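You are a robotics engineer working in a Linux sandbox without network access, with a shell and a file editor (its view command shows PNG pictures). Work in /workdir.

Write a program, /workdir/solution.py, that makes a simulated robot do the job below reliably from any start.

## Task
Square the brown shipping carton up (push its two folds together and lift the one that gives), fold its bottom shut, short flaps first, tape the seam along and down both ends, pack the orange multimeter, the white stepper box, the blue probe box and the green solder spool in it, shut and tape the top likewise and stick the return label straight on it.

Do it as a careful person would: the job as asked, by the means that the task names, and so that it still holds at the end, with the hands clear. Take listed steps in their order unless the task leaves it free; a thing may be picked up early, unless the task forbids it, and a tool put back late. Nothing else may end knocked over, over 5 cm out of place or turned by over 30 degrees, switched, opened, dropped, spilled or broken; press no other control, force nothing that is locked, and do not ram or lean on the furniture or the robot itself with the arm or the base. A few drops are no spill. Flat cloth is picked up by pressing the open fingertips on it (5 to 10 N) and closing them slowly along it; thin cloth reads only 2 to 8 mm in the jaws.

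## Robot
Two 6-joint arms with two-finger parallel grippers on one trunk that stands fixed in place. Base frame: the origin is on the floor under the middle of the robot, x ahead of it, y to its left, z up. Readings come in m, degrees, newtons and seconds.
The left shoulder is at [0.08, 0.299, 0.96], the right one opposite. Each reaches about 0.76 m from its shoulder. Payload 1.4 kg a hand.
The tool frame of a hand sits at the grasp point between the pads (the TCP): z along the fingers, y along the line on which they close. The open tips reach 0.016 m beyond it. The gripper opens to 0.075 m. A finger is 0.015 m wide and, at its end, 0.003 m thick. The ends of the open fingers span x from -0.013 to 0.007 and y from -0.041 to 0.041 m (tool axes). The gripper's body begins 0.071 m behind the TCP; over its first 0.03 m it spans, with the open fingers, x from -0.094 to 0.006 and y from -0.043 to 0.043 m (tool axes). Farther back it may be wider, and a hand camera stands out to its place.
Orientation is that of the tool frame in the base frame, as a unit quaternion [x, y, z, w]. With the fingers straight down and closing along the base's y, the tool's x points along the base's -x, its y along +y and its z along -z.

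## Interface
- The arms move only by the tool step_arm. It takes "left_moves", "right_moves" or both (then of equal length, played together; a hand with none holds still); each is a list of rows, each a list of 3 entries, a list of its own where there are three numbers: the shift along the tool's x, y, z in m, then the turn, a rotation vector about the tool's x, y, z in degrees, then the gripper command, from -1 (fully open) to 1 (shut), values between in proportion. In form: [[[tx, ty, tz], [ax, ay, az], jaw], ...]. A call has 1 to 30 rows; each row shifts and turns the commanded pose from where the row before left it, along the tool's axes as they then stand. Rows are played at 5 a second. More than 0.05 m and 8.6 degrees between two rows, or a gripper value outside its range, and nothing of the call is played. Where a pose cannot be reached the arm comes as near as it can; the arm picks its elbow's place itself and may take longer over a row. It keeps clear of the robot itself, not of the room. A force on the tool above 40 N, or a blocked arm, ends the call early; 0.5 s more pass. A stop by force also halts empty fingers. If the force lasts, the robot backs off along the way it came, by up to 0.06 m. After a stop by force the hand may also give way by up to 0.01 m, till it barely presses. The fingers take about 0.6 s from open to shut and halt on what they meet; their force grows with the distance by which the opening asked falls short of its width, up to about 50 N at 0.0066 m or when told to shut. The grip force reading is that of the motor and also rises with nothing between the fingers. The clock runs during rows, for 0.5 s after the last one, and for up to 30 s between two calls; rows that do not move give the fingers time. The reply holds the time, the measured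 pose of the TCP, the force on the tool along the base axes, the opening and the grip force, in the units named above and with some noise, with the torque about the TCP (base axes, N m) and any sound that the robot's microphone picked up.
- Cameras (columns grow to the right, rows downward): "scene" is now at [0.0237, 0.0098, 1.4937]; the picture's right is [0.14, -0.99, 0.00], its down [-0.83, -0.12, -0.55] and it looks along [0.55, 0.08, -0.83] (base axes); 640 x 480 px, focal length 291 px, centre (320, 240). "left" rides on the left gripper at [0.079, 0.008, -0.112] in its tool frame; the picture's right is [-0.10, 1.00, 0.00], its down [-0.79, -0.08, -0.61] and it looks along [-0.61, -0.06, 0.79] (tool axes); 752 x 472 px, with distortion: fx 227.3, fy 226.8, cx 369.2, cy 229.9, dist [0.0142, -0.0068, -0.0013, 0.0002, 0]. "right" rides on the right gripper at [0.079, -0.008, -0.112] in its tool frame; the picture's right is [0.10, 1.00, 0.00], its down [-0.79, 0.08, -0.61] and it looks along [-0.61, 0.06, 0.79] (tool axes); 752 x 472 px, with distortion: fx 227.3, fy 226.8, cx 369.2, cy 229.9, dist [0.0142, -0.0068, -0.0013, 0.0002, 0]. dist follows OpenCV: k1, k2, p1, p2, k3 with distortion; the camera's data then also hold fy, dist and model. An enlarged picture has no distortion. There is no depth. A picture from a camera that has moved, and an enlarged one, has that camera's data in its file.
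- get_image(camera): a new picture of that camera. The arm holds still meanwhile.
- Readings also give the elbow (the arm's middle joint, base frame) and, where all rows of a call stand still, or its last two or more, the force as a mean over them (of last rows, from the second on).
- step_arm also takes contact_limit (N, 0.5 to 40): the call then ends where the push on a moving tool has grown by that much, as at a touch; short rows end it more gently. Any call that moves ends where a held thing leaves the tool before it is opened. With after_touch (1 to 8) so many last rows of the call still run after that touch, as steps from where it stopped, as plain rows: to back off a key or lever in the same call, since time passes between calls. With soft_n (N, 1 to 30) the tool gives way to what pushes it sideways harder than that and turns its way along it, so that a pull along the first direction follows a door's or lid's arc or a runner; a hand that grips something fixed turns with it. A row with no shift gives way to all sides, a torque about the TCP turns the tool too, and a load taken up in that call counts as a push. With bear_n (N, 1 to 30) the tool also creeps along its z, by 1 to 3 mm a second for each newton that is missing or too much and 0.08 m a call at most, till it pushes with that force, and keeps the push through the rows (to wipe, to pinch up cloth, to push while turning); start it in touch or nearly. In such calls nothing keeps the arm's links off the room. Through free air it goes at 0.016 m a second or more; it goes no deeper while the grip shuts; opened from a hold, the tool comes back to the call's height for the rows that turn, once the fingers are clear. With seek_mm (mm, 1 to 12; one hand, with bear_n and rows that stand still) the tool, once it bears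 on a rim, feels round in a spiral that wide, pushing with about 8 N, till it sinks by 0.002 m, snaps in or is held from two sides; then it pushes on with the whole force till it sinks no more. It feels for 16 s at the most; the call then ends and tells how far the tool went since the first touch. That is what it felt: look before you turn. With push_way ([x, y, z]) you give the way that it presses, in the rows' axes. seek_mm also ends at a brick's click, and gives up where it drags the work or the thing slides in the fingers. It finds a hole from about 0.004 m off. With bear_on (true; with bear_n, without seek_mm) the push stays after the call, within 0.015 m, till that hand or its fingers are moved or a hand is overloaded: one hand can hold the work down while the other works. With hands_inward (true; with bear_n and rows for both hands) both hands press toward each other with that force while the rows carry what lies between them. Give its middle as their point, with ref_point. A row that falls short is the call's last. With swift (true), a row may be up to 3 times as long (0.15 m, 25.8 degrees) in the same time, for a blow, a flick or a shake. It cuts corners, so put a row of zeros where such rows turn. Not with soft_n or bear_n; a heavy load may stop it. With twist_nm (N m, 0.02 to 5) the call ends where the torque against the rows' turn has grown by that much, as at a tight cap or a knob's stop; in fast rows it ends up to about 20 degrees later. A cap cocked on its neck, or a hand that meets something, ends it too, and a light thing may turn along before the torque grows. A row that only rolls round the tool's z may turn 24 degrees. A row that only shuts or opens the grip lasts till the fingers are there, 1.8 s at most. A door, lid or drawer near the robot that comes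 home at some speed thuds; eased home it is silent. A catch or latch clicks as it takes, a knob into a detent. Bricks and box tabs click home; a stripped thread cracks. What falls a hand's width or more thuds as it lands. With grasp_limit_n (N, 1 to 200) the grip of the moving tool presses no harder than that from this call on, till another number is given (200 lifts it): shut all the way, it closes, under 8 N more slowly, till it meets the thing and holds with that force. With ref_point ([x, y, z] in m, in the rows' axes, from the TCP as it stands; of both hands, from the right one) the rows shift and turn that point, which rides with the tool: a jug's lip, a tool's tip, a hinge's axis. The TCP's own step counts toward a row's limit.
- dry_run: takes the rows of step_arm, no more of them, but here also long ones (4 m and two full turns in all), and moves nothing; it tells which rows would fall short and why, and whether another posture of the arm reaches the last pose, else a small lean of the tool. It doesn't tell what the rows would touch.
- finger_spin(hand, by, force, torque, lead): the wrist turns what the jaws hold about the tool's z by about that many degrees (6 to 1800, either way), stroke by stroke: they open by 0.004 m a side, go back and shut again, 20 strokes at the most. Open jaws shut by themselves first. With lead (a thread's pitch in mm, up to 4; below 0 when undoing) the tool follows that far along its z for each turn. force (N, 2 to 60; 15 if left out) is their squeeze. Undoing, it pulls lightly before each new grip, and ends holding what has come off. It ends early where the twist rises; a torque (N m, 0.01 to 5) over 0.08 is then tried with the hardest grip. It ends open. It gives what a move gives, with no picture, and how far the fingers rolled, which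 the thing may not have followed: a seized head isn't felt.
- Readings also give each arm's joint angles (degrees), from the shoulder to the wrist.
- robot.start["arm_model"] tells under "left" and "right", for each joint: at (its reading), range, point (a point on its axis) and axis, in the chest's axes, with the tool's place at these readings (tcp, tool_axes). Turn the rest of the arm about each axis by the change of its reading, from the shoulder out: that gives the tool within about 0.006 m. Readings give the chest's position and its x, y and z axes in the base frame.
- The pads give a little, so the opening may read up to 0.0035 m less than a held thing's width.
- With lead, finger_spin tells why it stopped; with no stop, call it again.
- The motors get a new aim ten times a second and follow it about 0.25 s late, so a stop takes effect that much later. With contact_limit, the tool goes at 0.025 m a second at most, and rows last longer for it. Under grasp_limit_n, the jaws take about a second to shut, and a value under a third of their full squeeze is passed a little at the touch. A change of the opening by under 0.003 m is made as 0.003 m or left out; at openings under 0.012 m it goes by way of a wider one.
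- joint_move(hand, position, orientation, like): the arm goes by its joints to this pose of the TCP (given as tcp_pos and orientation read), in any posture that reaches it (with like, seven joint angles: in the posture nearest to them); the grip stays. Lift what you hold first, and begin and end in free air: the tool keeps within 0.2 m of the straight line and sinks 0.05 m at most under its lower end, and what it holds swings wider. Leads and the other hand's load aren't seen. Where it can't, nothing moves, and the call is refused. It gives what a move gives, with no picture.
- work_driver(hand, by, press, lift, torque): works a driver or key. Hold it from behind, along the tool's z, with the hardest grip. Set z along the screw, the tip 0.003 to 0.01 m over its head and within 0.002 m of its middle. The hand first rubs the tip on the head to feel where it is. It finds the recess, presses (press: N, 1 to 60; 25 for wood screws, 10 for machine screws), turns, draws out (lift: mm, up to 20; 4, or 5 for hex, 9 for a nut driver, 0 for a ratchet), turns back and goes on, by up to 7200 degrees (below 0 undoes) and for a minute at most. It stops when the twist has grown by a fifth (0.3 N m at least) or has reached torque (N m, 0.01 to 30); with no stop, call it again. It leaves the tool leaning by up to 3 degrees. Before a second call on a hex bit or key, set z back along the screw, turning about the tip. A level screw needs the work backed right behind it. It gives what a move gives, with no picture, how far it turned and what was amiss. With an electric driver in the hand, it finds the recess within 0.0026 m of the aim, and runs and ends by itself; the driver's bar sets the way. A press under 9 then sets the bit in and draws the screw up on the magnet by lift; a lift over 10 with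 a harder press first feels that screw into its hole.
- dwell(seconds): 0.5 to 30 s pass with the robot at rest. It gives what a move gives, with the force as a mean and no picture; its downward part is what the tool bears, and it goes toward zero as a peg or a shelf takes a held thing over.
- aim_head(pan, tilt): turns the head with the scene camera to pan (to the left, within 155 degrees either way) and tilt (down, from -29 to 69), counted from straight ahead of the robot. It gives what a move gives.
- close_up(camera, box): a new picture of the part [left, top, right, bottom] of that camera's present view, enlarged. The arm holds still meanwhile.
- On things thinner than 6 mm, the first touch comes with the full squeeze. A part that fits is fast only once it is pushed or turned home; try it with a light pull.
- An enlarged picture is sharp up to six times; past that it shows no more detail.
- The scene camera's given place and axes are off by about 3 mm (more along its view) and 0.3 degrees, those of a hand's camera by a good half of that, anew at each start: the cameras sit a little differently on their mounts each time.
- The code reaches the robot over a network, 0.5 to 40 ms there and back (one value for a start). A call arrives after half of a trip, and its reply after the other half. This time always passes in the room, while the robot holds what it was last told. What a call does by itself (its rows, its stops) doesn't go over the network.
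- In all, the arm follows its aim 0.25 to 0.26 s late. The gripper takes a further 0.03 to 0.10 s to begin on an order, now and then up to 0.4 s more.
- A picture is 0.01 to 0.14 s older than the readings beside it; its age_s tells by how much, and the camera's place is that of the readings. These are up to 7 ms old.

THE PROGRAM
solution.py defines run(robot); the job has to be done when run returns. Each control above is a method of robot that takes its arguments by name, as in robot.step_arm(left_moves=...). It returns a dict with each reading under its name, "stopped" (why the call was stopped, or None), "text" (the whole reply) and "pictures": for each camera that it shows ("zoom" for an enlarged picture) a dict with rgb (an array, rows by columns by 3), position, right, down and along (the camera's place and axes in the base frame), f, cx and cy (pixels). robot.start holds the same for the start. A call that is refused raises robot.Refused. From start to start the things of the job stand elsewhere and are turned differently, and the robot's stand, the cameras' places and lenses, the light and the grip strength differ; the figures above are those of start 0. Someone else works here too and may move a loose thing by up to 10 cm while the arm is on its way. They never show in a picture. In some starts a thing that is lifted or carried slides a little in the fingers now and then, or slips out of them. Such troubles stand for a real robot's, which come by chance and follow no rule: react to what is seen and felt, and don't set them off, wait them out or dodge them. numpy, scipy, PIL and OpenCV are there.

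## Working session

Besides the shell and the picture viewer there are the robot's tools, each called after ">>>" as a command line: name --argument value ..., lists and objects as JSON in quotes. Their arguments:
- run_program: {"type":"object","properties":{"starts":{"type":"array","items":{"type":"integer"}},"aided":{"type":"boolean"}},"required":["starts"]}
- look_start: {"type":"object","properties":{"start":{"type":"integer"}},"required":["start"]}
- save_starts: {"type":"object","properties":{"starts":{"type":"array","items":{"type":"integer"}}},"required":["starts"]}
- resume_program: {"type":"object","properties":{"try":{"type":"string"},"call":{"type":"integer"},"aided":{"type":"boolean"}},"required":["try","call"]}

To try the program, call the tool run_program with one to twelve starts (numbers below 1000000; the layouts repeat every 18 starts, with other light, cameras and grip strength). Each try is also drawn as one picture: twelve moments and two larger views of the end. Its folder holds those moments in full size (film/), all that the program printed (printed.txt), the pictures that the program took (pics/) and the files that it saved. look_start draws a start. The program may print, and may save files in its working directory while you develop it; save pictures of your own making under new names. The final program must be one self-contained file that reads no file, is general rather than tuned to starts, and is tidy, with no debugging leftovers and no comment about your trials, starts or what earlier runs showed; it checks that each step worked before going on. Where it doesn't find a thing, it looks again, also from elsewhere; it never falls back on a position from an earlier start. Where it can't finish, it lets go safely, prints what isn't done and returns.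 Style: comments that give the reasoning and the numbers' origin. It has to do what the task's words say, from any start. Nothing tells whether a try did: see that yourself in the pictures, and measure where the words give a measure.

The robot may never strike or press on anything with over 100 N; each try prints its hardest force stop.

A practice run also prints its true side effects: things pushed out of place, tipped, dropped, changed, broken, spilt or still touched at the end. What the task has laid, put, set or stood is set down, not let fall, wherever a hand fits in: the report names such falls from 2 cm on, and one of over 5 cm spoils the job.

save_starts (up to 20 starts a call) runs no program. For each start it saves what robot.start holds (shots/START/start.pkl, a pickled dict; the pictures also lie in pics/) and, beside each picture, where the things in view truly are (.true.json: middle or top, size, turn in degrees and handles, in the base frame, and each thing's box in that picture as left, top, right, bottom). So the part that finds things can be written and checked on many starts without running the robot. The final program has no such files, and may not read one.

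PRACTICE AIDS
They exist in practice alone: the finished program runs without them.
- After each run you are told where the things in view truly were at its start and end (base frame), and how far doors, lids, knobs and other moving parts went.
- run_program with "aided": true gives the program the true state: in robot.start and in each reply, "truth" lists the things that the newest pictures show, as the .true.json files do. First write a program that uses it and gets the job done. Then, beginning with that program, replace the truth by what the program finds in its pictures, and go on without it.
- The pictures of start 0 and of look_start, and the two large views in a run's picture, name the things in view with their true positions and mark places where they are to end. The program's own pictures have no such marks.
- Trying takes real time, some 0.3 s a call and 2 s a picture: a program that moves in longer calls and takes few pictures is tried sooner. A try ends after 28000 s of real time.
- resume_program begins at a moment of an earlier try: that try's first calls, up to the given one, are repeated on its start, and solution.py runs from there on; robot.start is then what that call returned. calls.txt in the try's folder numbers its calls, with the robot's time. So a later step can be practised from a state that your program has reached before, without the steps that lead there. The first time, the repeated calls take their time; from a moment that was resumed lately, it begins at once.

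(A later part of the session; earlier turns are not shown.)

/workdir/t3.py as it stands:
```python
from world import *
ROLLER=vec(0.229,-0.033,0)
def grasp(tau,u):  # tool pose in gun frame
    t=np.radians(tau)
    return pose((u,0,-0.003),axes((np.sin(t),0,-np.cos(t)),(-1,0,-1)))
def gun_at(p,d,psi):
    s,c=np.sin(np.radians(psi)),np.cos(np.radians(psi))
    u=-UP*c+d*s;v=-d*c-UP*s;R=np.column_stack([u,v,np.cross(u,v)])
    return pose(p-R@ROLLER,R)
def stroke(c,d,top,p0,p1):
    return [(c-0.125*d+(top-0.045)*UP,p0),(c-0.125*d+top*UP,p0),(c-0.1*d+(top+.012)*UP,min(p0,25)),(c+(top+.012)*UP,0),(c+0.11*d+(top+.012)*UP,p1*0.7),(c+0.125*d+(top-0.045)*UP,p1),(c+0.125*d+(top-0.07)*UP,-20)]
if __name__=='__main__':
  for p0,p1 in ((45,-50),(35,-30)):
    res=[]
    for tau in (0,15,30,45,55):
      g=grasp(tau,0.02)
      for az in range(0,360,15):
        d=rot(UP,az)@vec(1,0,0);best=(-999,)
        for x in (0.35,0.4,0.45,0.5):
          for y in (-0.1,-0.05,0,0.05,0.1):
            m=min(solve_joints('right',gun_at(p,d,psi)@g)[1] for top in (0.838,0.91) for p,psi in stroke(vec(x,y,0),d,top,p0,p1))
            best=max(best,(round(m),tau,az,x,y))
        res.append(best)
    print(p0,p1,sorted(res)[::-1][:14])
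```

```bash
cd /workdir && cat exp/sqlib.py exp/boxlib.py exp/gunlib.py; for f in e13 e15 e17 e20 e21 e22 e23 e24; do echo "#### $f"; cat exp/$f.py; done
```

```text
DOWN=axes((0,0,-1),(-1,0,0))
def finger(p,lean,tilt,own=(0,0,0.016),yaw=0):
    R=rot(UP,yaw)@rot((1,0,0),lean)@rot((0,1,0),-tilt)@DOWN
    return pose(np.asarray(p)-R@np.asarray(own),R)
HALF_L,HALF_W,WALL=0.1135,0.0785,0.091
def frame(x,y,yaw): return pose((x,y,0.738),rot(UP,yaw))
def clasp(hand,centre,pitch,lean=45,out=0.0):
    """tool pose in the box's frame: open fingertips on the end wall, camera towards the box"""
    s=SIDE[hand]
    R=rot((0,1,0),pitch)@axes((np.cos(np.radians(lean)),-s*np.sin(np.radians(lean)),0),(0,-s,0))
    return pose(vec(centre[0],s*(HALF_L+out),centre[1])-R@vec(0.004,0,0.015),R)
def tbox(g):
    g.look('scene');T={k[len('brown shipping carton '):] or 'front wall':t for k,t in g.robot.truth.items() if t['n']==g.robot.n and k.startswith('brown')}
    return T
def tlog(g,label=''):
    T=tbox(g);f=T.get('front wall')
    log(label,g.robot.n,f and (f['centre'],f['yaw'],f['tilt']),' '.join(''.join(w[0] if w!='back' else 'k' for w in k.split())+f"={t['now']:.0f}" for k,t in T.items() if 'now' in t and abs(t['now'])>1))
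    return T
def quarter(g,W0,W1,h0,h1,at,p0=22,lean=48,width=0.05,F=6):
    """h0,h1: height of the walls' centre before and after; at: contact (x,z) from that centre"""
    own={h:clasp(h,at,p0,lean) for h in HANDS}
    C0,C1=W0@pose((0,0,h0)),W1@pose((0,0,h1))
    off=lambda C,d:{h:C@clasp(h,at,p0,lean,d) for h in HANDS}
    for h in HANDS:
        g.arm[h].push_at=TIP
        g.swing(h,pose((0,0,0.12))@off(C0,0.04)[h])
    g.move({h:pose((0,0,0.03))@T for h,T in off(C0,0.03).items()},{h:jaw_for(width) for h in HANDS})
    g.reach(off(C0,0.015))
    sq=lambda C,F:{h:-SIDE[h]*F*C[:3,1] for h in HANDS}
    g.move(off(C0,0),speed=0.004);g.move({h:[T]*4 for h,T in off(C0,0).items()},push=sq(C0,F));show(g,'clasped');tlog(g)
    path=[]
    for s in np.linspace(0,1,13):
        C=blend(C0,C1,s);a=np.radians(90*s)
        C[2,3]+=0.012+0.055*np.sin(2*a)**0.7 if 0<s<1 else 0.012
        path.append(C@pose((0,0,0),rot((0,1,0),90*s)))
    log('margin',[round(min(g.arm[h].margin(C@own[h]) for h in HANDS)) for C in path])
    g.move({h:[C@own[h] for C in path[:7]] for h in HANDS},speed=0.01,turn=4);show(g,'mid');tlog(g);snap(g,f'{g.robot.n}',C0[:3,3],140)
    g.move({h:[C@own[h] for C in path[7:]] for h in HANDS},speed=0.01,turn=4,push=sq(C1,F));show(g,'turned');tlog(g)
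    C=C1@pose((0,0,-0.002),rot((0,1,0),90))
    g.move({h:[C@own[h]]*2 for h in HANDS},speed=0.004);show(g,'down');tlog(g);snap(g,f'{g.robot.n}',C0[:3,3],140)
    g.move({h:[C@own[h]]*4 for h in HANDS},push=sq(C1,0))
    g.move(off(C,0.025),speed=0.008);tlog(g,'free')
    g.move({h:pose((0,0,0.12))@T for h,T in off(C,0.05).items()})
def flap_pinch(hand,lean=30,y0=0.0,depth=0.025,back=0.0,side=1):
    """tool pose in the lying box's frame: jaws astride the upper long flap's near edge"""
    s=SIDE[hand]
    R=axes((np.cos(np.radians(lean)),-s*np.sin(np.radians(lean)),0),(0,-s*side,0))
    return pose(vec(-0.122+depth,y0,0.0768)-(0.016+back)*R[:,2],R)
def about_y(T,deg,at=None):
    at=T[:3,3] if at is None else at
    return pose(at,rot((0,1,0),deg))@pose(-at)@T
def raise_up(g,W0,W1,h1,e0=20,e1=0,lean=50):
    C0=W0@pose((0,0,0.0785));h='right'
    P=lambda e,back=0: about_y(flap_pinch(h,lean,0.0,0.028,back,-1),e,vec(-0.11,0,0.0768))
    g.swing(h,pose((-0.03,0,0.08))@C0@P(e0,0.04))
    g.move({h:pose((-0.03,0,0))@C0@P(e0,0.04)},{h:jaw_for(0.05)});g.reach({h:C0@P(e0)},speed=0.015);tlog(g,'in');snap(g,f'{g.robot.n}',C0[:3,3],130)
    g.move({h:[pose((0,0,0.004))@C0@P(e0)]*3},{h:jaw_for(0.012)})
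    log('w',g.grip(h,SHUT),g.grip(h,SHUT));tlog(g,'shut')
    C1=W1@pose((0,0,h1));path=[]
    for s in np.linspace(0,1,10):
        C=blend(C0,C1,min(1,s*1.3));a=np.radians(90*s)
        C[2,3]=0.738+max(0.122*np.sin(a)*h1/0.122+0.0785*np.cos(a),0)+0.035*np.sin(np.pi*s)**0.6
        path.append(C@pose((0,0,0),rot((0,1,0),90*s))@P(e0+(e1-e0)*s))
    log([round(g.arm[h].margin(T)) for T in path])
    for k in (0,3,6):
        g.move({h:path[k+1:k+4]},speed=0.012,turn=4);show(g,'p',[h]);tlog(g);snap(g,f'{g.robot.n}',C0[:3,3]+0.05*UP,130)
    g.grip(h,jaw_for(0.03));tlog(g,'open')
    g.move({h:pose((0,0,0.06))@g.goal(h)},speed=0.015);tlog(g,'free')
def sidew(hand,tip,lean,pitch=90):
    s=SIDE[hand]
    R=rot((0,1,0),pitch)@axes((np.cos(np.radians(lean)),-s*np.sin(np.radians(lean)),0),(0,s,0))
    return pose(vec(*tip)-R@vec(0,0,0.016),R)
def on_flap(half,phi,r,off):
    s,c=np.sin(np.radians(phi)),np.cos(np.radians(phi))
    return half-r*s+off*c,r*c+off*s
def fold_short(g,W,z0,upto=135):
    def P(h,phi,off=0.008):
        a,z=on_flap(0.11,phi,0.058,off);return W@sidew(h,(0,SIDE[h]*a,z0+0.087+z),32,85)
    log([[round(g.arm[h].margin(P(h,a))) for a in (0,45,90,135)] for h in HANDS])
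    for h in HANDS: g.swing(h,pose((0,0,0.04))@P(h,0,0.035))
    g.reach({h:P(h,0,0.025) for h in HANDS},{h:SHUT for h in HANDS})
    for seq in ((0,15,30,45),(60,75,90),(105,120),(upto,)):
        g.move({h:[P(h,a) for a in seq] for h in HANDS},speed=0.008);show(g,seq[-1]);tlog(g)
    snap(g,f'{g.robot.n}',W[:3,3]+0.15*UP,130)
    g.move({h:[P(h,a) for a in (110,90,70)]+[pose((0,SIDE[h]*0.05,0.07))@P(h,70)] for h in HANDS},speed=0.015);tlog(g,'released')
def fold_long(g,W,z0,upto=92):
    def P(h,phi,off=0.008):
        a,z=on_flap(0.075,phi,0.058,off);return W@sidew(h,(-SIDE[h]*a,SIDE[h]*0.012,z0+0.091+z),48,85)
    log([[round(g.arm[h].margin(P(h,a))) for a in (0,45,90)] for h in HANDS])
    g.move({h:pose((0,SIDE[h]*0.03,0.05))@P(h,0,0.035) for h in HANDS})
    g.reach({h:P(h,0,0.03) for h in HANDS})
    for seq in ((0,15,30,45),(60,75),(upto,)):
        g.move({h:[P(h,a) for a in seq] for h in HANDS},speed=0.008);show(g,seq[-1]);tlog(g)
    snap(g,f'{g.robot.n}',W[:3,3]+0.15*UP,130)
    g.move({h:[P(h,a) for a in (70,50,30,15)]+[pose((0,SIDE[h]*0.05,0.05))@P(h,15)] for h in HANDS},speed=0.015);tlog(g,'released')
def hold_flap(g,W,h,z0,far,y0):
    T=W@sidew(h,(far*0.0768,y0,z0+0.091+0.076-0.028),50,90)
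    g.swing(h,pose((0,0,0.07))@T);g.reach({h:T},{h:jaw_for(0.045)},speed=0.02);g.grip(h,SHUT);log('w',g.grip(h,SHUT))
def let_go(g,h):
    g.grip(h,jaw_for(0.035));g.move({h:pose((0,0,0.07))@g.goal(h)},speed=0.02)
def other(h): return 'left' if h=='right' else 'right'
def fold_one(g,W,h,z0,far,skew,upto=145,F=4.2):
    o=other(h)
    def P(phi,off=0.008):
        a,z=on_flap(0.11,phi,0.063,off);x=far*np.interp(phi,(55,110),(0.05,0.015))
        return W@sidew(h,(x,SIDE[h]*a+skew,z0+0.087+z),np.interp(phi,(90,140),(32,26)),90-8*far)
    f=lambda phi:W[:3,:3]@vec(0,-SIDE[h]*np.cos(np.radians(phi)),-np.sin(np.radians(phi)))*F*min(1,phi/12)
    g.swing(h,pose((0,0,0.04))@P(0,0.035))
    g.reach({h:P(0,0.025)},{h:SHUT})
    for seq in ((0,7,15),(22,30),(45,),(60,75),(90,),(105,120),(135,),(upto,)):
        g.move({h:[P(a) for a in seq],o:[g.goal(o)]*len(seq)},speed=0.008,push={h:[f(a) for a in seq],o:[-f(a)*vec(1,1,0) for a in seq]});show(g,seq[-1],[h]);tlog(g)
    snap(g,f'{g.robot.n}',W[:3,3]+0.15*UP,130)
    g.move({h:[P(a) for a in (120,100,80)],o:[g.goal(o)]*3},speed=0.015,push={h:vec(0,0,0),o:vec(0,0,0)})
    g.move({h:pose((0,SIDE[h]*0.05,0.08))@P(80)});tlog(g,'released')
def true_box(g):
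    """standing box's frame from the truth, in calibrated coordinates"""
    T=tbox(g);f=T['front wall'];yaw=wrap(f['yaw']+90,180)
    c=np.array(f['centre'])+rot(UP,f['yaw']+90)@vec(0.0768,0,0)
    return frame(c[0]-0.005,c[1],yaw)
def over_fold(g,W,h,z0,far,upto=172,F=4.0):
    o=other(h)
    def P(phi,off=0.005):
        a,z=on_flap(0.1115,phi,0.06,off)
        return W@sidew(h,(far*0.0,SIDE[h]*a,z0+0.087+z),np.interp(phi,(90,140,170),(32,22,3)),90)
    f=lambda phi:W[:3,:3]@vec(0,-SIDE[h]*np.cos(np.radians(phi)),-np.sin(np.radians(phi)))*F*np.clip((phi-80)/70,0,1)
    log('margins',[round(g.arm[h].margin(P(a))) for a in (70,120,150,172)])
    g.swing(h,pose((0,0,0.06))@P(70));g.reach({h:P(70)},{h:SHUT})
    for seq in ((90,105,120,135),(150,),(160,),(upto,)):
        g.move({h:[P(a) for a in seq],o:[g.goal(o)]*len(seq)},speed=0.008,push={h:[f(a) for a in seq],o:[-f(a)*vec(1,1,0) for a in seq]});show(g,seq[-1],[h]);tlog(g)
    snap(g,f'{g.robot.n}',W[:3,3]+0.15*UP,130)
    seq=(160,145,120,100,80)
    g.move({h:[P(a) for a in seq],o:[g.goal(o)]*5},speed=0.015,push={h:[f(a) for a in seq],o:[-f(a)*vec(1,1,0) for a in seq]})
    g.move({h:pose((0,SIDE[h]*0.05,0.1))@P(80)});tlog(g,'released')
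def fold_long2(g,W,z0,seqs,F=4.5):
    def P(h,phi,off=0.008):
        a,z=on_flap(0.075,phi,0.06,np.interp(phi,(0,90),(off,0.004)));return W@sidew(h,(SIDE[h]*a,SIDE[h]*0.008,z0+0.091+z),50,90)
    f=lambda h,phi:W[:3,:3]@vec(-SIDE[h]*np.cos(np.radians(phi)),0,-np.sin(np.radians(phi)))*F*min(1,phi/15)
    log([[round(g.arm[h].margin(P(h,a))) for a in (0,45,90)] for h in HANDS])
    for h in HANDS: g.swing(h,pose((0,SIDE[h]*0.02,0.05))@P(h,0,0.035))
    g.reach({h:P(h,0,0.03) for h in HANDS},{h:SHUT for h in HANDS})
    for seq in seqs:
        g.move({h:[P(h,a) for a in seq] for h in HANDS},speed=0.008,push={h:[f(h,a) for a in seq] for h in HANDS});show(g,seq[-1]);T=tlog(g)
        if seq[-1] in (45,90): snap(g,f'{g.robot.n}',W[:3,3]+0.18*UP,110)
        if max(t['now'] for k,t in T.items() if k in ('front bottom flap','back bottom flap'))<seq[-1]-28: return False
    g.move({h:[P(h,a) for a in (70,50,35)] for h in HANDS},speed=0.015,push={h:vec(0,0,0) for h in HANDS})
    g.move({h:pose((0,SIDE[h]*0.05,0.05))@P(h,20) for h in HANDS});tlog(g,'released')
    return True
def corner(h,far,z0,phi,lean=62,y0=0.072,r=0.04):
    """pinch on a long flap's end, in the box's frame, with the flap folded by phi"""
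    return pose((far*0.0768,0,z0+0.091),rot((0,1,0),-far*phi))@sidew(h,(0,SIDE[h]*y0,r),lean,90)
def flaps(g):
    T=tbox(g);return {k:t['now'] for k,t in T.items() if 'now' in t}
def need(ok,what):
    if not ok: log('FAILED',what);raise Failed(what)
def pinch(g,W,h,far,z0,lean=55,y0=0.07,r=0.04):
    T=W@corner(h,far,z0,0,lean,y0,r);off=pose(W[:3,:3]@vec(0,SIDE[h]*0.05,0.03))@T
    log('pinch margin',round(g.arm[h].margin(T)),round(g.arm[h].margin(pose((0,0,0.04))@off)))
    g.swing(h,pose((0,0,0.04))@off);g.reach({h:[off,T]},{h:jaw_for(0.04)},speed=0.02);g.grip(h,SHUT);w=g.grip(h,SHUT);log('w',w)
    need(w>0.0015,'pinch')
def push_near(g,W,h,z0,y,upto=92):
    o=other(h)
    def P(phi,off=0.004):
        a,z=on_flap(0.0768,phi,0.06,off);return W@tool((-a,y,z0+0.091+z),(0.55,-SIDE[h]*0.45,-0.75),(-1,0,-0.3))
    f=lambda phi:W[:3,:3]@vec(np.cos(np.radians(phi)),0,-np.sin(np.radians(phi)))*np.interp(phi,(0,15,30,60,90),(0,7,8,5,4))
    log('margins',[round(g.arm[h].margin(P(a))) for a in (0,45,90)])
    g.swing(h,pose((-0.02,0,0.05))@P(0,0.03));g.reach({h:P(0,0.02)},{h:SHUT})
    for seq in ((0,7,15),(22,30),(45,),(60,),(75,),(upto,)):
        g.move({h:[P(a) for a in seq],o:[g.goal(o)]*len(seq)},speed=0.008,push={h:[f(a) for a in seq],o:[-f(a)*vec(1,1,0) for a in seq]});show(g,seq[-1]);tlog(g)
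    snap(g,f'{g.robot.n}',W[:3,3]+0.18*UP,120)
    g.move({h:[P(a) for a in (70,50,35)],o:[g.goal(o)]*3},speed=0.015,push={h:vec(0,0,0),o:vec(0,0,0)})
    g.move({h:pose((-0.03,SIDE[h]*0.05,0.06))@P(35)});tlog(g,'released')
def roll_far(g,W,h,z0,lean=55,y0=0.07,r=0.04,upto=72):
    P=lambda a:W@corner(h,1,z0,a,lean,y0,r)
    log('margins',[round(g.arm[h].margin(P(a))) for a in (0,45,upto)])
    g.move({h:[P(0)]*2},push={h:-6*UP})
    for seq in ((8,15),(22,30),(45,),(60,),(upto,)):
        g.move({h:[P(a) for a in seq]},speed=0.008,turn=4,push={h:-np.interp(seq[-1],(30,70),(6,4))*UP});show(g,seq[-1],[h]);tlog(g)
    snap(g,f'{g.robot.n}',W[:3,3]+0.18*UP,120)
    g.move({h:[P(a) for a in (55,38)]},speed=0.012,push={h:vec(0,0,0)})
    g.grip(h,jaw_for(0.02));g.move({h:pose(W[:3,:3]@vec(0,SIDE[h]*0.06,0.01))@P(38)},speed=0.015);g.move({h:pose((0,0,0.06))@g.goal(h)});tlog(g,'released')
ROLLER=vec(0.229,-0.033,0)
COM=vec(0.11,0.01,0)
def grasp(tau,u,side,w=-0.005):
    t=np.radians(tau)
    return pose((u,0,w),axes((np.sin(t),0,-np.cos(t)),(side,0,0)))
def gun_at(p,d,psi):
    s,c=np.sin(np.radians(psi)),np.cos(np.radians(psi))
    u=-UP*c+d*s;v=-d*c-UP*s;R=np.column_stack([u,v,np.cross(u,v)])
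    return pose(p-R@ROLLER,R)
def raised(T,h): return pose((0,0,h))@T
def take(g,G,gr,W):
    T=G@gr;a=g.arm['right']
    g.swing('right',raised(T,0.09));g.reach({'right':raised(T,0.04)},{'right':jaw_for(0.048)});g.reach({'right':T})
    g.grip('right',SHUT);g.grip('right',SHUT);show(g,'gripped',['right'])
    a.weight,a.weight_at=W,apply(inv(gr),COM)
    g.move({'right':raised(T,0.04)},speed=0.008)
def put(g,G,gr):
    T=G@gr;a=g.arm['right']
    g.reach({'right':raised(T,0.03)},speed=0.02);g.reach({'right':raised(T,0.002)},speed=0.008)
    a.weight=0;g.move({'right':[T]*3})
    g.grip('right',jaw_for(0.048));g.move({'right':raised(T,0.09)})
def felt(g,h):
    """force that the tool exerts at push_at, from the joints' deflection"""
    a=g.arm[h];q=a.joints_for(a.goal);miss=q-a.joints_for(g.at(h))
    J=np.array([joint_torques(h,q,a.push_at,e) for e in np.eye(3)]).T/STIFFNESS[:,None]
    return a.push+np.linalg.lstsq(J/DEAD_BAND[:,None],miss/DEAD_BAND,rcond=None)[0]
#### e13
def run(robot):
    g,st=restore(robot,'008_start0','cal')
    Cc=vec(0.47,0.0,0.80);Z=vec(0,0,0)
    wr=0.013;x=0.482
    ol=(0.005,-0.003,0.016);orr=(0.005,wr/2+0.003,0.016)
    L=lambda y,z,ll=30: finger((x,y,z+0.003),-ll,30,ol)
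    R=lambda y,z: finger((x,y,z),30,30,orr)
    g.arm['right'].push_at=vec(*orr)
    g.swing('left',L(0.25,0.85));g.swing('right',R(-0.145,0.85))
    yl,yr,zr=0.234,-0.1335,0.738+0.0095
    g.reach({'left':L(yl+0.012,0.755),'right':R(yr-0.01,zr+0.02)},{'left':SHUT,'right':jaw_for(wr)})
    g.reach({'left':L(yl+0.008,0.742),'right':R(yr-0.008,zr+0.004)})
    g.move({'left':[L(yl+0.008,0.738)]*3,'right':[R(yr-0.008,zr)]*3},push={'left':vec(0,0,-2),'right':vec(0,0,-2)})
    g.move({'left':L(yl,0.738),'right':R(yr,zr)},speed=0.003,push={'left':vec(0,-3,-2),'right':vec(0,3,-2)})
    for F,z in ((8,0),(8,0.012),(12,0.012),(15,0.012),(17,0.012)):
        ok=g.move({'left':[L(yl,0.738)]*4,'right':[R(yr,zr+z)]*4},push={'left':vec(0,-F,-6),'right':vec(0,F,0 if z else -2)})
        if F<15: continue
        g.look('scene')
        if g.robot.truth['brown shipping carton left wall']['now']>5: break
    angles(g)
    yl=apply(g.at('left'),ol)[1]-0.001;B=yl-0.2085
    log('yl',yl,apply(g.at('right'),orr))
    def stage(a,F,B,Lp=None,r=0.15,down=0,ld=-6):
        s,c=np.sin(np.radians(a)),np.cos(np.radians(a))
        p={'right':[R(B-r*c,0.7415+r*s)]*2}
        if Lp is not None: p['left']=[Lp]*2
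        d=unit((0,0.22+0.15*c,-0.15*s))
        g.move(p,push={'left':vec(0,-F*d[1]*0.7,ld),'right':F*d-down*UP},speed=0.008)
        g.look('scene');T=g.robot.truth;C=T['brown shipping carton']
        log(a,g.robot.n,'l',apply(g.at('left'),ol),'r',apply(g.at('right'),orr),T.get('brown shipping carton left wall',{}).get('now'),C['centre'],C['yaw'],C['tilt'])
    for a,F in ((12,16),(20,13),(30,9),(45,7),(60,5),(75,4),(90,4)): stage(a,F,B,L(yl,0.738))
    snap(g,'1',Cc,130)
    checkpoint('sq90',g,st)
    stage(90,3,B,L(yl+0.003,0.738),ld=0);stage(90,3,B,L(yl+0.002,0.75),ld=0)
    stage(90,3,B-0.11,L(yl-0.11,0.75),ld=0);snap(g,'2',Cc,130);B-=0.11
    stage(92,2,B,down=5)
    g.move({'left':[L(yl-0.09,0.77),L(0.22,0.87,30)]},push={'left':Z});g.look('scene');angles(g)
    for a in (105,120,135,145): stage(a,2,B,down=4)
    snap(g,'4',Cc,130)
    for a in (130,115,100,85,70): stage(a,0,B)
    snap(g,'5',Cc,130)
    g.robot.dwell(seconds=20);g.look('scene');angles(g)
    checkpoint('sq',g,st)
#### e15
def run(robot):
    g,st=restore(robot,'028_start0','sq')
    g.move({'right':pose((0,-0.03,0.08))@g.goal('right')});g.swing('left',parked('left'))
    raise_up(g,frame(0.496,0.016,1),frame(0.43,0.03,0),0.122)
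    g.swing('right',parked('right'))
    snap(g,'z',vec(0.45,0,0.85),130)
    checkpoint('up',g,st)
#### e17
def run(robot):
    g,st=restore(robot,'032_start0','up')
    W=frame(0.430,0.0275,0)
    hold_flap(g,W,'right',0.076,1,-0.035)
    fold_one(g,W,'left',0.076,1,-0.008)
    W=frame(0.430,0.017,0)
    hold_flap(g,W,'left',0.076,-1,0.035);let_go(g,'right')
    fold_one(g,W,'right',0.076,-1,0)
    let_go(g,'left')
    snap(g,f'{g.robot.n}',W[:3,3]+0.15*UP,130);tlog(g)
    checkpoint('short',g,st)
#### e20
def run(robot):
    g,st=restore(robot,'035_start0','short')
    W=true_box(g)
    hold_flap(g,W,'right',0.076,1,-0.035)
    over_fold(g,W,'left',0.076,1)
    W=true_box(g)
    hold_flap(g,W,'left',0.076,-1,0.035);let_go(g,'right')
    over_fold(g,W,'right',0.076,-1)
    W=true_box(g);W1=frame(0.46,0.02,20);own=inv(W)@g.goal('left')
    g.move({'left':[pose((0,0,0.012))@W@own,pose((0,0,0.012))@W1@own,W1@own]},speed=0.008,turn=3);g.settle('left');tlog(g,'turned')
    let_go(g,'left')
    checkpoint('over',g,st)
    W=true_box(g)
    fold_long2(g,W,0.076,((0,7,15),(22,30),(45,),(60,),(75,),(90,),(95,)))
    snap(g,f'{g.robot.n}',W[:3,3]+0.18*UP,110)
    checkpoint('long',g,st)
#### e21
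def run(robot):
    g,st=restore(robot,'038_start0','over')
    W=true_box(g)
    pinch(g,W,'left',1,0.076,75,0.082,0.035)
    push_near(g,W,'right',0.076,0.07)
    g.swing('right',parked('right'))
    roll_far(g,W,'left',0.076,75,0.082,0.035,78)
    snap(g,f'{g.robot.n}',W[:3,3]+0.18*UP,110)
    checkpoint('long',g,st)
    f=flaps(g);need(min(f['front bottom flap'],f['back bottom flap'])>30,'long flaps')
    g.swing('left',parked('left'))
    G=pose((0.4247,-0.288,0.769),rot(UP,10))
    A=grasp(0,0.02,-1);B=grasp(15,0.04,1)
    take(g,G,A,4.0)
    G2=pose((0.36,-0.38,0.769),rot(UP,62))
    g.move({'right':raised(G2@A,0.06)},speed=0.02)
    put(g,G2,A)
    take(g,G2,B,4.0);g.move({'right':raised(G2@B,0.2)})
    W=true_box(g)
    P=lambda z:W@sidew('left',(0,0.06,0.076+0.093+z),50,90)
    g.swing('left',P(0.10));g.reach({'left':P(0.065)},{'left':OPEN})
    for z,F,w in ((0.04,2,0.075),(0.02,6,0.065),(0.005,9,0.055),(0.002,12,0.05)):
        g.move({'left':[P(z)]*2},{'left':jaw_for(w)},speed=0.008,push={'left':-F*UP});show(g,z,['left']);tlog(g)
    snap(g,f'{g.robot.n}',W[:3,3]+0.18*UP,110)
    checkpoint('held',g,st)
#### e22
def run(robot):
    g,st=restore(robot,'041_start0','long')
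    g.swing('left',parked('left'))
    W=true_box(g)
    G=pose((0.4247,-0.288,0.769),rot(UP,10))
    A=grasp(0,0.02,-1);B=grasp(15,0.04,1)
    take(g,G,A,4.0)
    G2=pose((0.36,-0.38,0.769),rot(UP,62))
    g.move({'right':raised(G2@A,0.06)},speed=0.02)
    put(g,G2,A)
    take(g,G2,B,4.0);g.move({'right':raised(G2@B,0.2)})
    P=lambda z:W@sidew('left',(0.002,0.06,0.076+0.093+z),50,90)
    g.swing('left',P(0.10));g.reach({'left':P(0.065)},{'left':OPEN})
    for z,F,w in ((0.04,2,0.075),(0.02,6,0.065),(0.005,9,0.055),(0.002,12,0.05)):
        g.move({'left':[P(z)]*2},{'left':jaw_for(w)},speed=0.008,push={'left':-F*UP});show(g,z,['left']);tlog(g)
    snap(g,f'{g.robot.n}',W[:3,3]+0.18*UP,110)
    W=true_box(g);log(W)
    d=W[:3,1];a=g.arm['right']
    T=gun_at(apply(W,(0,-0.16,0.15)),d,45)@B
    log(a.margin(T))
    g.move({'right':raised(T,0.06)},speed=0.02);g.reach({'right':T});show(g,'gun',['right'])
    snap(g,f'{g.robot.n}',W[:3,3]+0.18*UP-0.1*d,110);log(g.robot.truth['blue tape gun']);log(g.at('right')@inv(B))
    snap(g,f'{g.robot.n}',apply(W,(0,-0.16,0.15)),40)
    c=g.look('right');cv2.imwrite('s_right.png',c.rgb[...,::-1])
    c=g.look('left');cv2.imwrite('s_left.png',c.rgb[...,::-1])
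    checkpoint('held',g,dict(st,W=W))
#### e23
def run(robot):
    g,st=restore(robot,'042_start0','held');W=st['W']
    B=grasp(15,0.04,1);a=g.arm['right'];a.push_at=apply(inv(B),ROLLER);d=W[:3,1];top=0.169;R=0.012
    T=lambda y,z,psi:gun_at(apply(W,(0,y,z)),d,psi)@B
    def rep(n,pic=True,half=50):
        r=apply(inv(W)@g.at('right')@inv(B),ROLLER);log(n,f'[{g.robot.n}] roller',r,'miss',((r-apply(inv(W)@g.goal('right')@inv(B),ROLLER))*1000).round(),'felt',(W[:3,:3].T@felt(g,'right')).round(1))
        if pic: snap(g,n,apply(W,r+vec(0,-0.01,0)),half)
    F=lambda y,z:{'right':d*y+UP*z}
    y0=-0.1135-R
    g.reach({'right':T(y0-0.01,top-0.035,45)});rep('00',False)
    g.move({'right':[T(y0,top-0.035,45)]*4},speed=0.004,push=F(4,0));rep('01',False)
    g.move({'right':[T(y0,top-0.02,45)]*2},speed=0.005);rep('02',False)
    g.move({'right':[T(y0,top-0.008,45)]*2},speed=0.005);rep('03',False)
    g.move({'right':[T(y0,top-0.005,45)]*2},speed=0.005,push=F(0,0))
    g.move({'right':[T(y0,top+0.03,45)]*2},speed=0.005);rep('05')
    g.move({'right':[T(y0+0.03,top+0.035,30)]*2},speed=0.005);rep('06')
    g.move({'right':[T(y0+0.05,top+R,15)]*2},speed=0.005);rep('08')
    g.move({'right':[T(y0+0.055,top+R,10)]*2},speed=0.005,push=F(0,-4))
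    g.move({'right':[T(y0+0.14,top+R,10)]*2},speed=0.005);rep('11',half=90);tlog(g)
    checkpoint('half',g,st)
    L=g.goal('left');g.move({'left':[pose((0,0,0.003))@L]*2},push={'left':vec(0,0,0)});g.move({'left':pose(0.03*d+0.03*UP)@L});tlog(g)
    g.swing('left',parked('left'));rep('12',half=90)
    g.move({'right':[T(0.10,top+R,-10)]*2},speed=0.005);rep('13',half=70);tlog(g)
    g.move({'right':[T(0.10,top+R,-10)]*2},push=F(0,0))
    checkpoint('end',g,st)
    g.move({'right':[T(0.16,top+R,-20)]*2},speed=0.005);rep('14');tlog(g)
    g.move({'right':[T(0.155,top-0.02,-40)]*2},speed=0.005);rep('15')
    g.move({'right':[T(0.128,top-0.048,-50)]*2},speed=0.005);rep('16');tlog(g)
    g.move({'right':[T(0.132,top-0.05,-30)]*2},speed=0.005);rep('17')
    g.move({'right':[T(0.14,top-0.052,-10)]*2},speed=0.005);rep('18')
    g.move({'right':[T(0.17,top-0.03,-10),T(0.17,top+0.05,-10),T(-0.15,top+0.08,20)]},speed=0.02);tlog(g)
    snap(g,'19',W[:3,3]+0.15*UP,90)
#### e24
def run(robot):
    g,st=restore(robot,'042_start0','held');W=st['W']
    B=grasp(15,0.04,1);a=g.arm['right'];a.push_at=apply(inv(B),ROLLER);d=W[:3,1];top=0.169;R=0.012
    T=lambda y,z,psi:gun_at(apply(W,(0,y,z)),d,psi)@B
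    def rep(n,pic=True,half=50):
        r=apply(inv(W)@g.at('right')@inv(B),ROLLER);log(n,f'[{g.robot.n}] roller',r,'miss',((r-apply(inv(W)@g.goal('right')@inv(B),ROLLER))*1000).round(),'felt',(W[:3,:3].T@felt(g,'right')).round(1))
        if pic: snap(g,n,apply(W,r+vec(0,-0.01,0)),half)
    F=lambda y,z:{'right':d*y+UP*z}
    z=top+R-0.002
    g.move({'right':[T(-0.14,top+0.04,20),T(-0.10,top+0.04,0)]},speed=0.01)
    g.reach({'right':T(-0.10,z+0.002,0)});rep('00',False)
    y=-0.10
    for f in (1.5,2,2.5,3,3.5):
        y+=0.006
        g.move({'right':[T(y-0.006,z,0)]*2+[T(y,z,0)]*2},speed=0.003,push={'right':[-f*UP]*4});rep(f'f{f}',False)
    g.move({'right':[T(y+0.01,z,0)]*2},speed=0.003);y+=0.01;rep('01')
    for k,gap in enumerate((0.015,0.025,0.032,0.04)):
        if k==2:
            L=g.goal('left');g.move({'left':[pose((0,0,0.003))@L]*2},push={'left':vec(0,0,0)});g.move({'left':pose(0.03*d+0.03*UP)@L});g.swing('left',parked('left'));tlog(g)
        g.move({'right':[T(y,z+0.003,0)]*2},push=F(0,0));rep('up',False)
        y+=gap
        g.move({'right':[T(y,z+0.003,0)]*2},speed=0.005);rep(f'gap {gap}',False)
        g.move({'right':[T(y,z,0)]*3},push=F(0,-4));rep('down',False)
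        y+=0.006
        g.move({'right':[T(y,z,0)]*2},speed=0.003);rep('on',False)
    for psi in (20,35,45,50,55,60):
        g.move({'right':[T(y,z,psi)]*2},turn=3);rep(f'psi{psi}',psi in (45,60))
    g.move({'right':[T(y,z+0.003,60)]*2},push=F(0,0));rep('up',False)
    g.move({'right':[T(y,z+0.03,60)]},speed=0.01);rep('up',False)
    g.move({'right':[T(-0.2,top+0.08,30)]},speed=0.02);tlog(g)
    snap(g,'z',W[:3,3]+0.15*UP,70)
```

```bash
cd /workdir && ls start0/pics pics runs/046_start0 runs/045_start0 | head -120; cat runs/046_start0/log.txt | cut -c1-220
```

```text
pics:
all_scene.png
m.png

runs/045_start0:
calls.txt
ck_end.pkl
ck_half.pkl
film
film.png
log.txt
pics
printed.txt
s_05.json
s_05.png
s_06.json
s_06.png
s_08.json
s_08.png
s_11.json
s_11.png
s_12.json
s_12.png
s_13.json
s_13.png
s_14.json
s_14.png
s_15.json
s_15.png
s_16.json
s_16.png
s_17.json
s_17.png
s_18.json
s_18.png
s_19.json
s_19.png
solution.py

runs/046_start0:
calls.txt
film
film.png
log.txt
pics
printed.txt
s_01.json
s_01.png
s_psi45.json
s_psi45.png
s_psi60.json
s_psi60.png
s_z.json
s_z.png
solution.py

start0/pics:
000_left.json
000_left.png
000_right.json
000_right.png
000_scene.json
000_scene.png
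00 [378] roller [ 0.0025 -0.0999  0.1806] miss [ 2.  0. -0.] felt [-1.5 -0.3  1.3]
f1.5 [379] roller [ 0.0029 -0.096   0.1798] miss [ 3. -2.  1.] felt [-1.4 -0.  -0.3]
f2 [380] roller [ 0.0022 -0.0901  0.1799] miss [ 2. -2.  1.] felt [-1.   0.  -1.3]
f2.5 [381] roller [ 0.0026 -0.0851  0.1791] miss [ 3. -3.  0.] felt [-1.7 -0.  -1. ]
  NOTE call 382 heard: rip
f3 [382] roller [ 0.0027 -0.0806  0.1792] miss [ 3. -5.  0.] felt [-1.5  0.1 -1.7]
f3.5 [383] roller [ 0.0027 -0.0755  0.1793] miss [ 3. -5.  0.] felt [-1.8  0.2 -1.9]
  NOTE call 384 heard: rip
01 [384] roller [ 0.0034 -0.0641  0.1788] miss [ 3. -4. -0.] felt [-1.7  0.1 -2.1]
up [386] roller [ 0.0021 -0.0614  0.1794] miss [ 2. -1. -3.] felt [-2.7 -0.4  2.5]
gap 0.015 [387] roller [ 0.0017 -0.0431  0.1798] miss [ 2.  2. -2.] felt [-2.4 -0.6  2.3]
  NOTE call 388 heard: rip
down [388] roller [ 0.001  -0.043   0.1787] miss [ 1.  2. -0.] felt [-1.1 -0.3 -2.9]
on [389] roller [ 0.002  -0.0412  0.179 ] miss [ 2. -2.  0.] felt [-1.3 -0.1 -2.9]
up [390] roller [ 0.0024 -0.0409  0.1797] miss [ 2. -2. -2.] felt [-2.6 -0.4  2.4]
gap 0.025 [391] roller [ 0.0015 -0.0118  0.1804] miss [ 1.  2. -2.] felt [-2.  -0.6  1.9]
  NOTE call 392 heard: rip
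down [392] roller [ 0.0019 -0.0117  0.1794] miss [2. 2. 0.] felt [-1.2 -0.3 -3. ]
on [393] roller [ 0.0026 -0.0101  0.1788] miss [ 3. -2. -0.] felt [-1.8 -0.2 -2.5]
 397 ([0.397, -0.001, 0.861], -68.0, 90) lbf=95 lw=88 kbf=90 fbf=90 kw=92 rbf=97 ftf=1 rw=88
up [398] roller [ 0.0033 -0.0092  0.18  ] miss [ 3. -1. -2.] felt [-2.6 -0.4  2.3]
gap 0.032 [399] roller [0.0015 0.0268 0.1806] miss [ 1.  3. -1.] felt [-2.2 -0.7  2. ]
  NOTE call 400 heard: rip
down [400] roller [0.0015 0.0273 0.1795] miss [2. 3. 0.] felt [-1.3 -0.5 -2.9]
on [401] roller [0.0034 0.0306 0.1795] miss [3. 1. 1.] felt [-1.7 -0.3 -2.6]
up [402] roller [0.0002 0.0331 0.1807] miss [ 0.  3. -1.] felt [-1.  -0.3  0.9]
gap 0.04 [403] roller [0.0008 0.0722 0.1812] miss [ 1.  2. -1.] felt [-1.2 -0.4  1. ]
  NOTE call 404 heard: rip
down [404] roller [0.0009 0.0724 0.1797] miss [1. 2. 1.] felt [-0.9 -0.3 -3.3]
on [405] roller [0.0028 0.075  0.1799] miss [ 3. -1.  1.] felt [-1.3 -0.1 -3.2]
  NOTE call 406 heard: rip
psi20 [406] roller [0.0023 0.0731 0.1806] miss [ 2. -3.  2.] felt [-0.3  0.2 -3.8]
psi35 [407] roller [0.0026 0.0713 0.1801] miss [ 3. -5.  1.] felt [ 1.9  2.2 -5.9]
psi45 [408] roller [0.0033 0.0727 0.1866] miss [ 3. -3.  8.] felt [ 1.2  1.6 -4.3]
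psi50 [410] roller [0.0106 0.071  0.1981] miss [11. -5. 19.] felt [ 1.9  3.  -5.5]
psi55 [411] roller [0.0145 0.07   0.2096] miss [15. -6. 31.] felt [ 2.3  4.  -6.5]
psi60 [412] roller [0.0193 0.0701 0.2198] miss [19. -6. 41.] felt [ 0.6  2.4 -6. ]
up [414] roller [0.0167 0.0724 0.2247] miss [17. -4. 43.] felt [ 0.7  2.2 -2.6]
up [415] roller [0.0077 0.0724 0.2252] miss [ 8. -4. 16.] felt [ 1.2  2.4 -2.1]
  NOTE call 416 heard: snap
 417 ([0.401, 0.001, 0.861], -67.0, 90) kbf=90 rbf=97
```

View /workdir/start0/pics/000_scene.png

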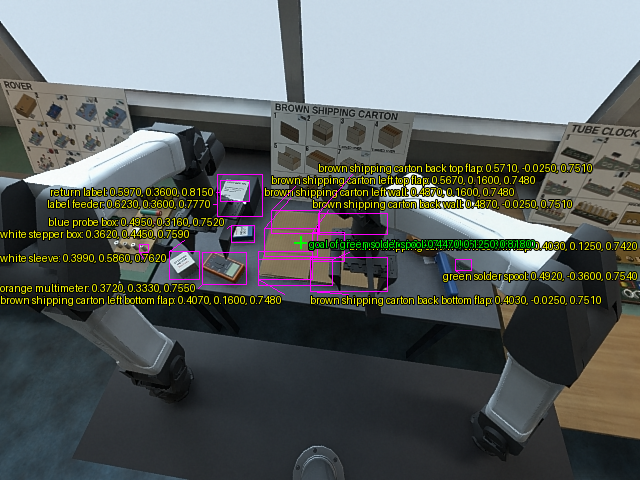

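View /workdir/pics/m.png

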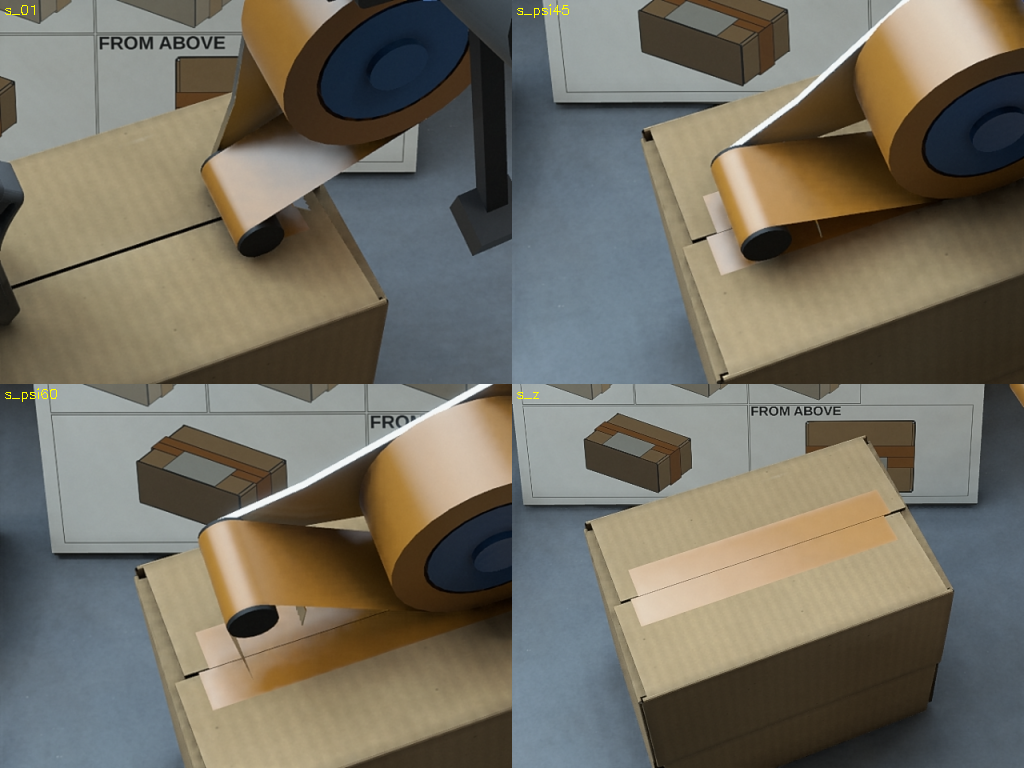

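```bash
cd /workdir && for r in 043 044 045; do echo "== $r"; cut -c1-150 runs/${r}_start0/log.txt; done; sed -n '/^def run/,$p' runs/044_start0/solution.py; cat t4.py | head -70
```

```text
== 043
00 [378] roller [-0.0006 -0.1348  0.1334] F [-0.4785 -1.4245 -8.09  ] Fl [ 0.547 -0.221 15.26 ] lag [ 0.6 -3.4 -2.3 -5.   0.1  2.4]
 380 ([0.397, -0.001, 0.861], -68.0, 90) lbf=95 lw=88 kbf=89 fbf=90 kw=92 rbf=97 ftf=1
  NOTE call 381 heard: rip
01 [381] roller [ 0.0002 -0.1235  0.1341] F [  6.9652 -10.256   -6.4   ] Fl [ 1.9115 -0.3409 15.3   ] lag [ 1.8 -3.3  0.3 -3.4 -4.   5.3]
 383 ([0.397, -0.001, 0.861], -68.0, 90) lbf=95 lw=88 kbf=89 fbf=90 kw=92 rbf=97 ftf=1
  NOTE call 384 heard: rip
02 [384] roller [-0.0009 -0.1228  0.1663] F [ -0.9796  -4.0262 -10.2   ] Fl [ 0.9628 -0.8204 14.9   ] lag [ 1.7 -3.3 -2.4 -0.4 -4.3  5.2]
 386 ([0.397, -0.001, 0.861], -68.0, 90) lbf=95 lw=88 kbf=89 fbf=90 kw=92 rbf=97 ftf=1
  NOTE call 387 heard: snap
03 [387] roller [-0.0169 -0.1253  0.1412] F [ 1.0143 -2.0276 -8.6   ] Fl [ 0.1124  0.2782 15.3   ] lag [ 0.7 -3.3 -2.2 -2.2  0.   0.4]
 389 ([0.397, -0.001, 0.861], -68.0, 90) lbf=95 lw=88 kbf=89 fbf=90 kw=92 rbf=97 ftf=1
04 [390] roller [-0.0287 -0.1237  0.1294] F [ 0.709  -4.3849 -9.8   ] Fl [ 0.6134  0.1836 15.3   ] lag [ 1.6 -3.4 -2.6 -1.6 -2.6  2.8]
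 392 ([0.397, -0.001, 0.861], -68.0, 90) lbf=95 lw=88 kbf=89 fbf=90 kw=92 rbf=97 ftf=1
05 [393] roller [-0.043  -0.1111  0.1211] F [-5.9301 -7.203  -7.3   ] Fl [-0.2997 -0.7417 14.4   ] lag [ 2.4 -0.7 -3.4 -3.  -4.4  4.9]
 395 ([0.384, 0.009, 0.861], -73.0, 90) lbf=95 lw=88 kbf=89 fbf=90 kw=92 rbf=97 ftf=1
06 [396] roller [-0.0525 -0.0784  0.1144] F [-10.6522  -8.7465  -8.2   ] Fl [ 1.1145  0.089  14.5   ] lag [ 2.4  0.2 -3.5 -4.7 -4.3  6.8]
 398 ([0.369, 0.041, 0.861], -77.0, 90) lbf=95 lw=88 kbf=89 fbf=90 kw=92 rbf=97 rw=88
t: 384.2
left_tcp_pos: [0.4422, 0.0943, 0.9337]
left_orientation: [0.503, 0.74, -0.219, 0.389]
left_wrist_force: [1.0, 0.5, 14.5]
left_ft_torque: [-0.05, 0.24, 0.01]
left_width: 0.0503
left_finger_force: 0.0
left_joint angles: [18.6, 10.2, 0.0, 116.3, 10.3, 55.6, -35.7]
left_elbow: [0.1228, 0.2789, 1.2199]
right_tcp_pos: [0.4881, -0.0787, 1.045]
right_orientation: [-0.122, 0.833, 0.081, 0.533]
right_wrist_force: [-6.6, -12.1, -8.2]
right_ft_torque: [-0.78, -0.36, 0.27]
right_width: 0.0219
right_finger_force: 49.8
right_joint angles: [31.2, 3.4, 0.0, 108.8, 3.2, 102.9, 6.3]
right_elbow: [0.091, -0.2811, 1.224]
right joints allow a turn about the tool's z of: [100.0, -130.0]
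chest position: [-0.0, -0.0002, 0.9599]
chest axes: [[1.0, 0.0, 0.0001], [0.0, 1.0, 0.0002], [-0.0001, -0.0002, 1.0]]
head pan, tilt: [-0.1, 52.0]
stops so far: 1, the hardest at 40 N
CHECKPOINT half call 398 t 384.2
== 044
00 [376] roller [-0.0011 -0.1344  0.1338] miss [-1.  1. -0.] felt [ 0.2  0.  -0.1]
01 [377] roller [-0.0012 -0.1243  0.1309] miss [-1.  1. -3.] felt [-0.2  1.7  0.2]
02 [378] roller [-0.0013 -0.1246  0.1438] miss [-1.  1. -5.] felt [-0.7  1.5  0.4]
03 [379] roller [-0.0007 -0.1243  0.1597] miss [-1.  1. -4.] felt [-0.9  1.3  0.5]
04 [380] roller [-0.0007 -0.123   0.1756] miss [-1.  2. -3.] felt [-1.3 -1.   0.5]
05 [382] roller [-0.0006 -0.1224  0.2058] miss [-1.  3. -3.] felt [-1.4 -1.2  0.6]
06 [384] roller [-0.0016 -0.0937  0.2099] miss [-2.  2. -4.] felt [-1.2 -0.9  1. ]
07 [386] roller [-0.003  -0.0644  0.2001] miss [-3.  1. -4.] felt [ 0.2 -0.1 -0.1]
08 [388] roller [-0.0001 -0.0494  0.1815] miss [-0.  1.  1.] felt [ 0.5  0.  -0.6]
09 [390] roller [-0.0009 -0.0466  0.1794] miss [-1. -1. -2.] felt [ 0.  0. -3.]
  NOTE call 392 heard: rip
10 [392] roller [ 0.0006 -0.0156  0.179 ] miss [ 1. -0. -2.] felt [-1.4 -0.5 -1.6]
11 [394] roller [0.0008 0.013  0.1794] miss [ 1. -1. -2.] felt [-0.9 -0.3 -2.1]
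 396 ([0.397, -0.001, 0.861], -68.0, 90) lbf=95 lw=88 kbf=90 fbf=90 kw=92 rbf=97 ftf=1
CHECKPOINT half call 396 t 388.5
== 045
00 [378] roller [-0.0006 -0.1352  0.133 ] miss [-1.  0. -1.] felt [-0.1 -0.   0. ]
  NOTE call 379 heard: rip
01 [379] roller [-0.0002 -0.1235  0.1329] miss [-0.  2. -1.] felt [-0.5  3.4  0.1]
02 [380] roller [-0.0007 -0.1235  0.1446] miss [-1.  2. -4.] felt [-0.9  3.3  0.3]
03 [381] roller [-0.0002 -0.1236  0.1555] miss [-0.  2. -6.] felt [-1.   3.2  0.4]
05 [383] roller [ 0.0012 -0.1252  0.194 ] miss [ 1.  0. -5.] felt [-1.2 -0.8  0.5]
06 [385] roller [-0.0011 -0.0951  0.1987] miss [-1.  0. -5.] felt [-0.7 -0.5  0.6]
08 [387] roller [ 0.0017 -0.0735  0.1829] miss [2. 2. 2.] felt [ 0.2 -0.1 -0.4]
  NOTE call 389 heard: snap, rip
  NOTE call 390 heard: rip, rip
11 [390] roller [0.0012 0.0097 0.1792] miss [ 1. -5. -2.] felt [-1.3 -0.1 -2.8]
 392 ([0.397, -0.001, 0.861], -68.0, 90) lbf=95 lw=88 kbf=90 fbf=90 kw=92 rbf=97 ftf=1
CHECKPOINT half call 392 t 388.9
 395 ([0.397, -0.001, 0.861], -68.0, 90) lbf=95 lw=88 kbf=90 fbf=90 kw=92 rbf=97
12 [396] roller [0.0018 0.0104 0.1794] miss [ 2. -4. -2.] felt [-1.6 -0.3 -2.5]
  NOTE call 398 heard: rip, rip, rip, rip
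13 [399] roller [0.0002 0.0937 0.1803] miss [ 0. -6. -1.] felt [-0.7  0.3 -3.5]
 401 ([0.397, -0.001, 0.861], -68.0, 90) lbf=95 lw=88 kbf=90 fbf=90 kw=92 ftf=1
CHECKPOINT end call 402 t 401.4
14 [403] roller [0.0004 0.1652 0.1809] miss [ 0.  5. -0.] felt [-0.3 -0.4  0.6]
 405 ([0.397, -0.001, 0.861], -68.0, 90) lbf=95 lw=88 kbf=90 fbf=90 kw=92 rbf=97
15 [406] roller [-0.0009  0.1561  0.1459] miss [-1.  1. -3.] felt [-2.5 -0.3  0.6]
16 [408] roller [0.0012 0.1303 0.1233] miss [1. 2. 2.] felt [-0.2 -0.   0.7]
 410 ([0.397, -0.001, 0.861], -68.0, 90) lbf=95 lw=88 kbf=90 fbf=90 kw=92 rbf=97 ftf=1
17 [411] roller [0.0012 0.1345 0.1115] miss [ 1.  3. -7.] felt [-0.4 -0.   0.4]
18 [413] roller [0.0029 0.1498 0.1177] miss [ 3. 10.  1.] felt [-0.1 -0.5 -0.1]
  NOTE call 415 heard: snap
 416 ([0.403, -0.013, 0.861], -67.0, 90) kbf=90 fbf=90 rbf=97
def run(robot):
    g,st=restore(robot,'042_start0','held');W=st['W']
    B=grasp(15,0.04,1);a=g.arm['right'];a.push_at=apply(inv(B),ROLLER);d=W[:3,1];top=0.169;R=0.012
    T=lambda y,z,psi:gun_at(apply(W,(0,y,z)),d,psi)@B
    def rep(n,pic=True,half=50):
        r=apply(inv(W)@g.at('right')@inv(B),ROLLER);log(n,f'[{g.robot.n}] roller',r,'miss',((r-apply(inv(W)@g.goal('right')@inv(B),ROLLER))*1000).round(),'felt',(W[:3,:3].T@felt(g,'right')).round(1))
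        if pic: snap(g,n,apply(W,r+vec(0,-0.01,0)),half)
    F=lambda y,z:{'right':d*y+UP*z}
    y0=-0.1135-R
    g.reach({'right':T(y0-0.01,top-0.035,45)});rep('00',False)
    g.move({'right':[T(y0,top-0.035,45)]*4},speed=0.004,push=F(2,0));rep('01',False)
    g.move({'right':[T(y0,top-0.02,45)]*2},speed=0.005);rep('02',False)
    g.move({'right':[T(y0,top-0.005,45)]*2},speed=0.005);rep('03',False)
    g.move({'right':[T(y0,top+0.01,45)]*2},speed=0.005,push=F(0,0));rep('04')
    g.move({'right':[T(y0,top+0.04,45)]*2},speed=0.005);rep('05')
    g.move({'right':[T(y0+0.03,top+0.045,30)]*2},speed=0.005);rep('06')
    g.move({'right':[T(y0+0.06,top+0.035,15)]*2},speed=0.005);rep('07')
    g.move({'right':[T(y0+0.075,top+R,10)]*2},speed=0.005);rep('08')
    g.move({'right':[T(y0+0.08,top+R,10)]*2},speed=0.005,push=F(0,-3));rep('09')
    g.move({'right':[T(y0+0.11,top+R,10)]*2},speed=0.005);rep('10')
    g.move({'right':[T(y0+0.14,top+R,10)]*2},speed=0.005);rep('11',half=90);tlog(g)
    checkpoint('half',g,st)
from t3 import *
def grasp2(tau,u):
    t=np.radians(tau)
    return pose((u,0,-0.003),axes((np.sin(t),0,-np.cos(t)),(1,0,0)))
for p0,p1 in ((45,-50),(35,-30)):
    res=[]
    for tau in (-30,-15,0,15,30):
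      g=grasp2(tau,0.045)
      for az in range(60,200,15):
        d=rot(UP,az)@vec(1,0,0);best=(-999,)
        for x in (0.4,0.45,0.5,0.55):
          for y in (-0.1,-0.05,0,0.05):
            m=min(solve_joints('right',gun_at(p,d,psi)@g)[1] for top in (0.838,0.91) for p,psi in stroke(vec(x,y,0),d,top,p0,p1))
            best=max(best,(round(m),tau,az,x,y))
        res.append(best)
    print(p0,p1,sorted(res)[::-1][:16])
# camera -u: feasible psi range on the top, per seam direction
for tau in (0,30,50):
  for az in range(0,360,30):
    d=rot(UP,az)@vec(1,0,0);c=vec(0.45,-0.02,0);g=grasp(tau,0.02)
    s=''
    for k in (-0.12,0.12):
        ok=[psi for psi in range(-100,101,5) if solve_joints('right',gun_at(c+k*d+0.85*UP,d,psi)@g)[1]>5]
        s+=f'  {ok[:1]}..{ok[-1:]} n{len(ok)}' if ok else '  -'
    if s!='  -  -': print(tau,az,s)
```

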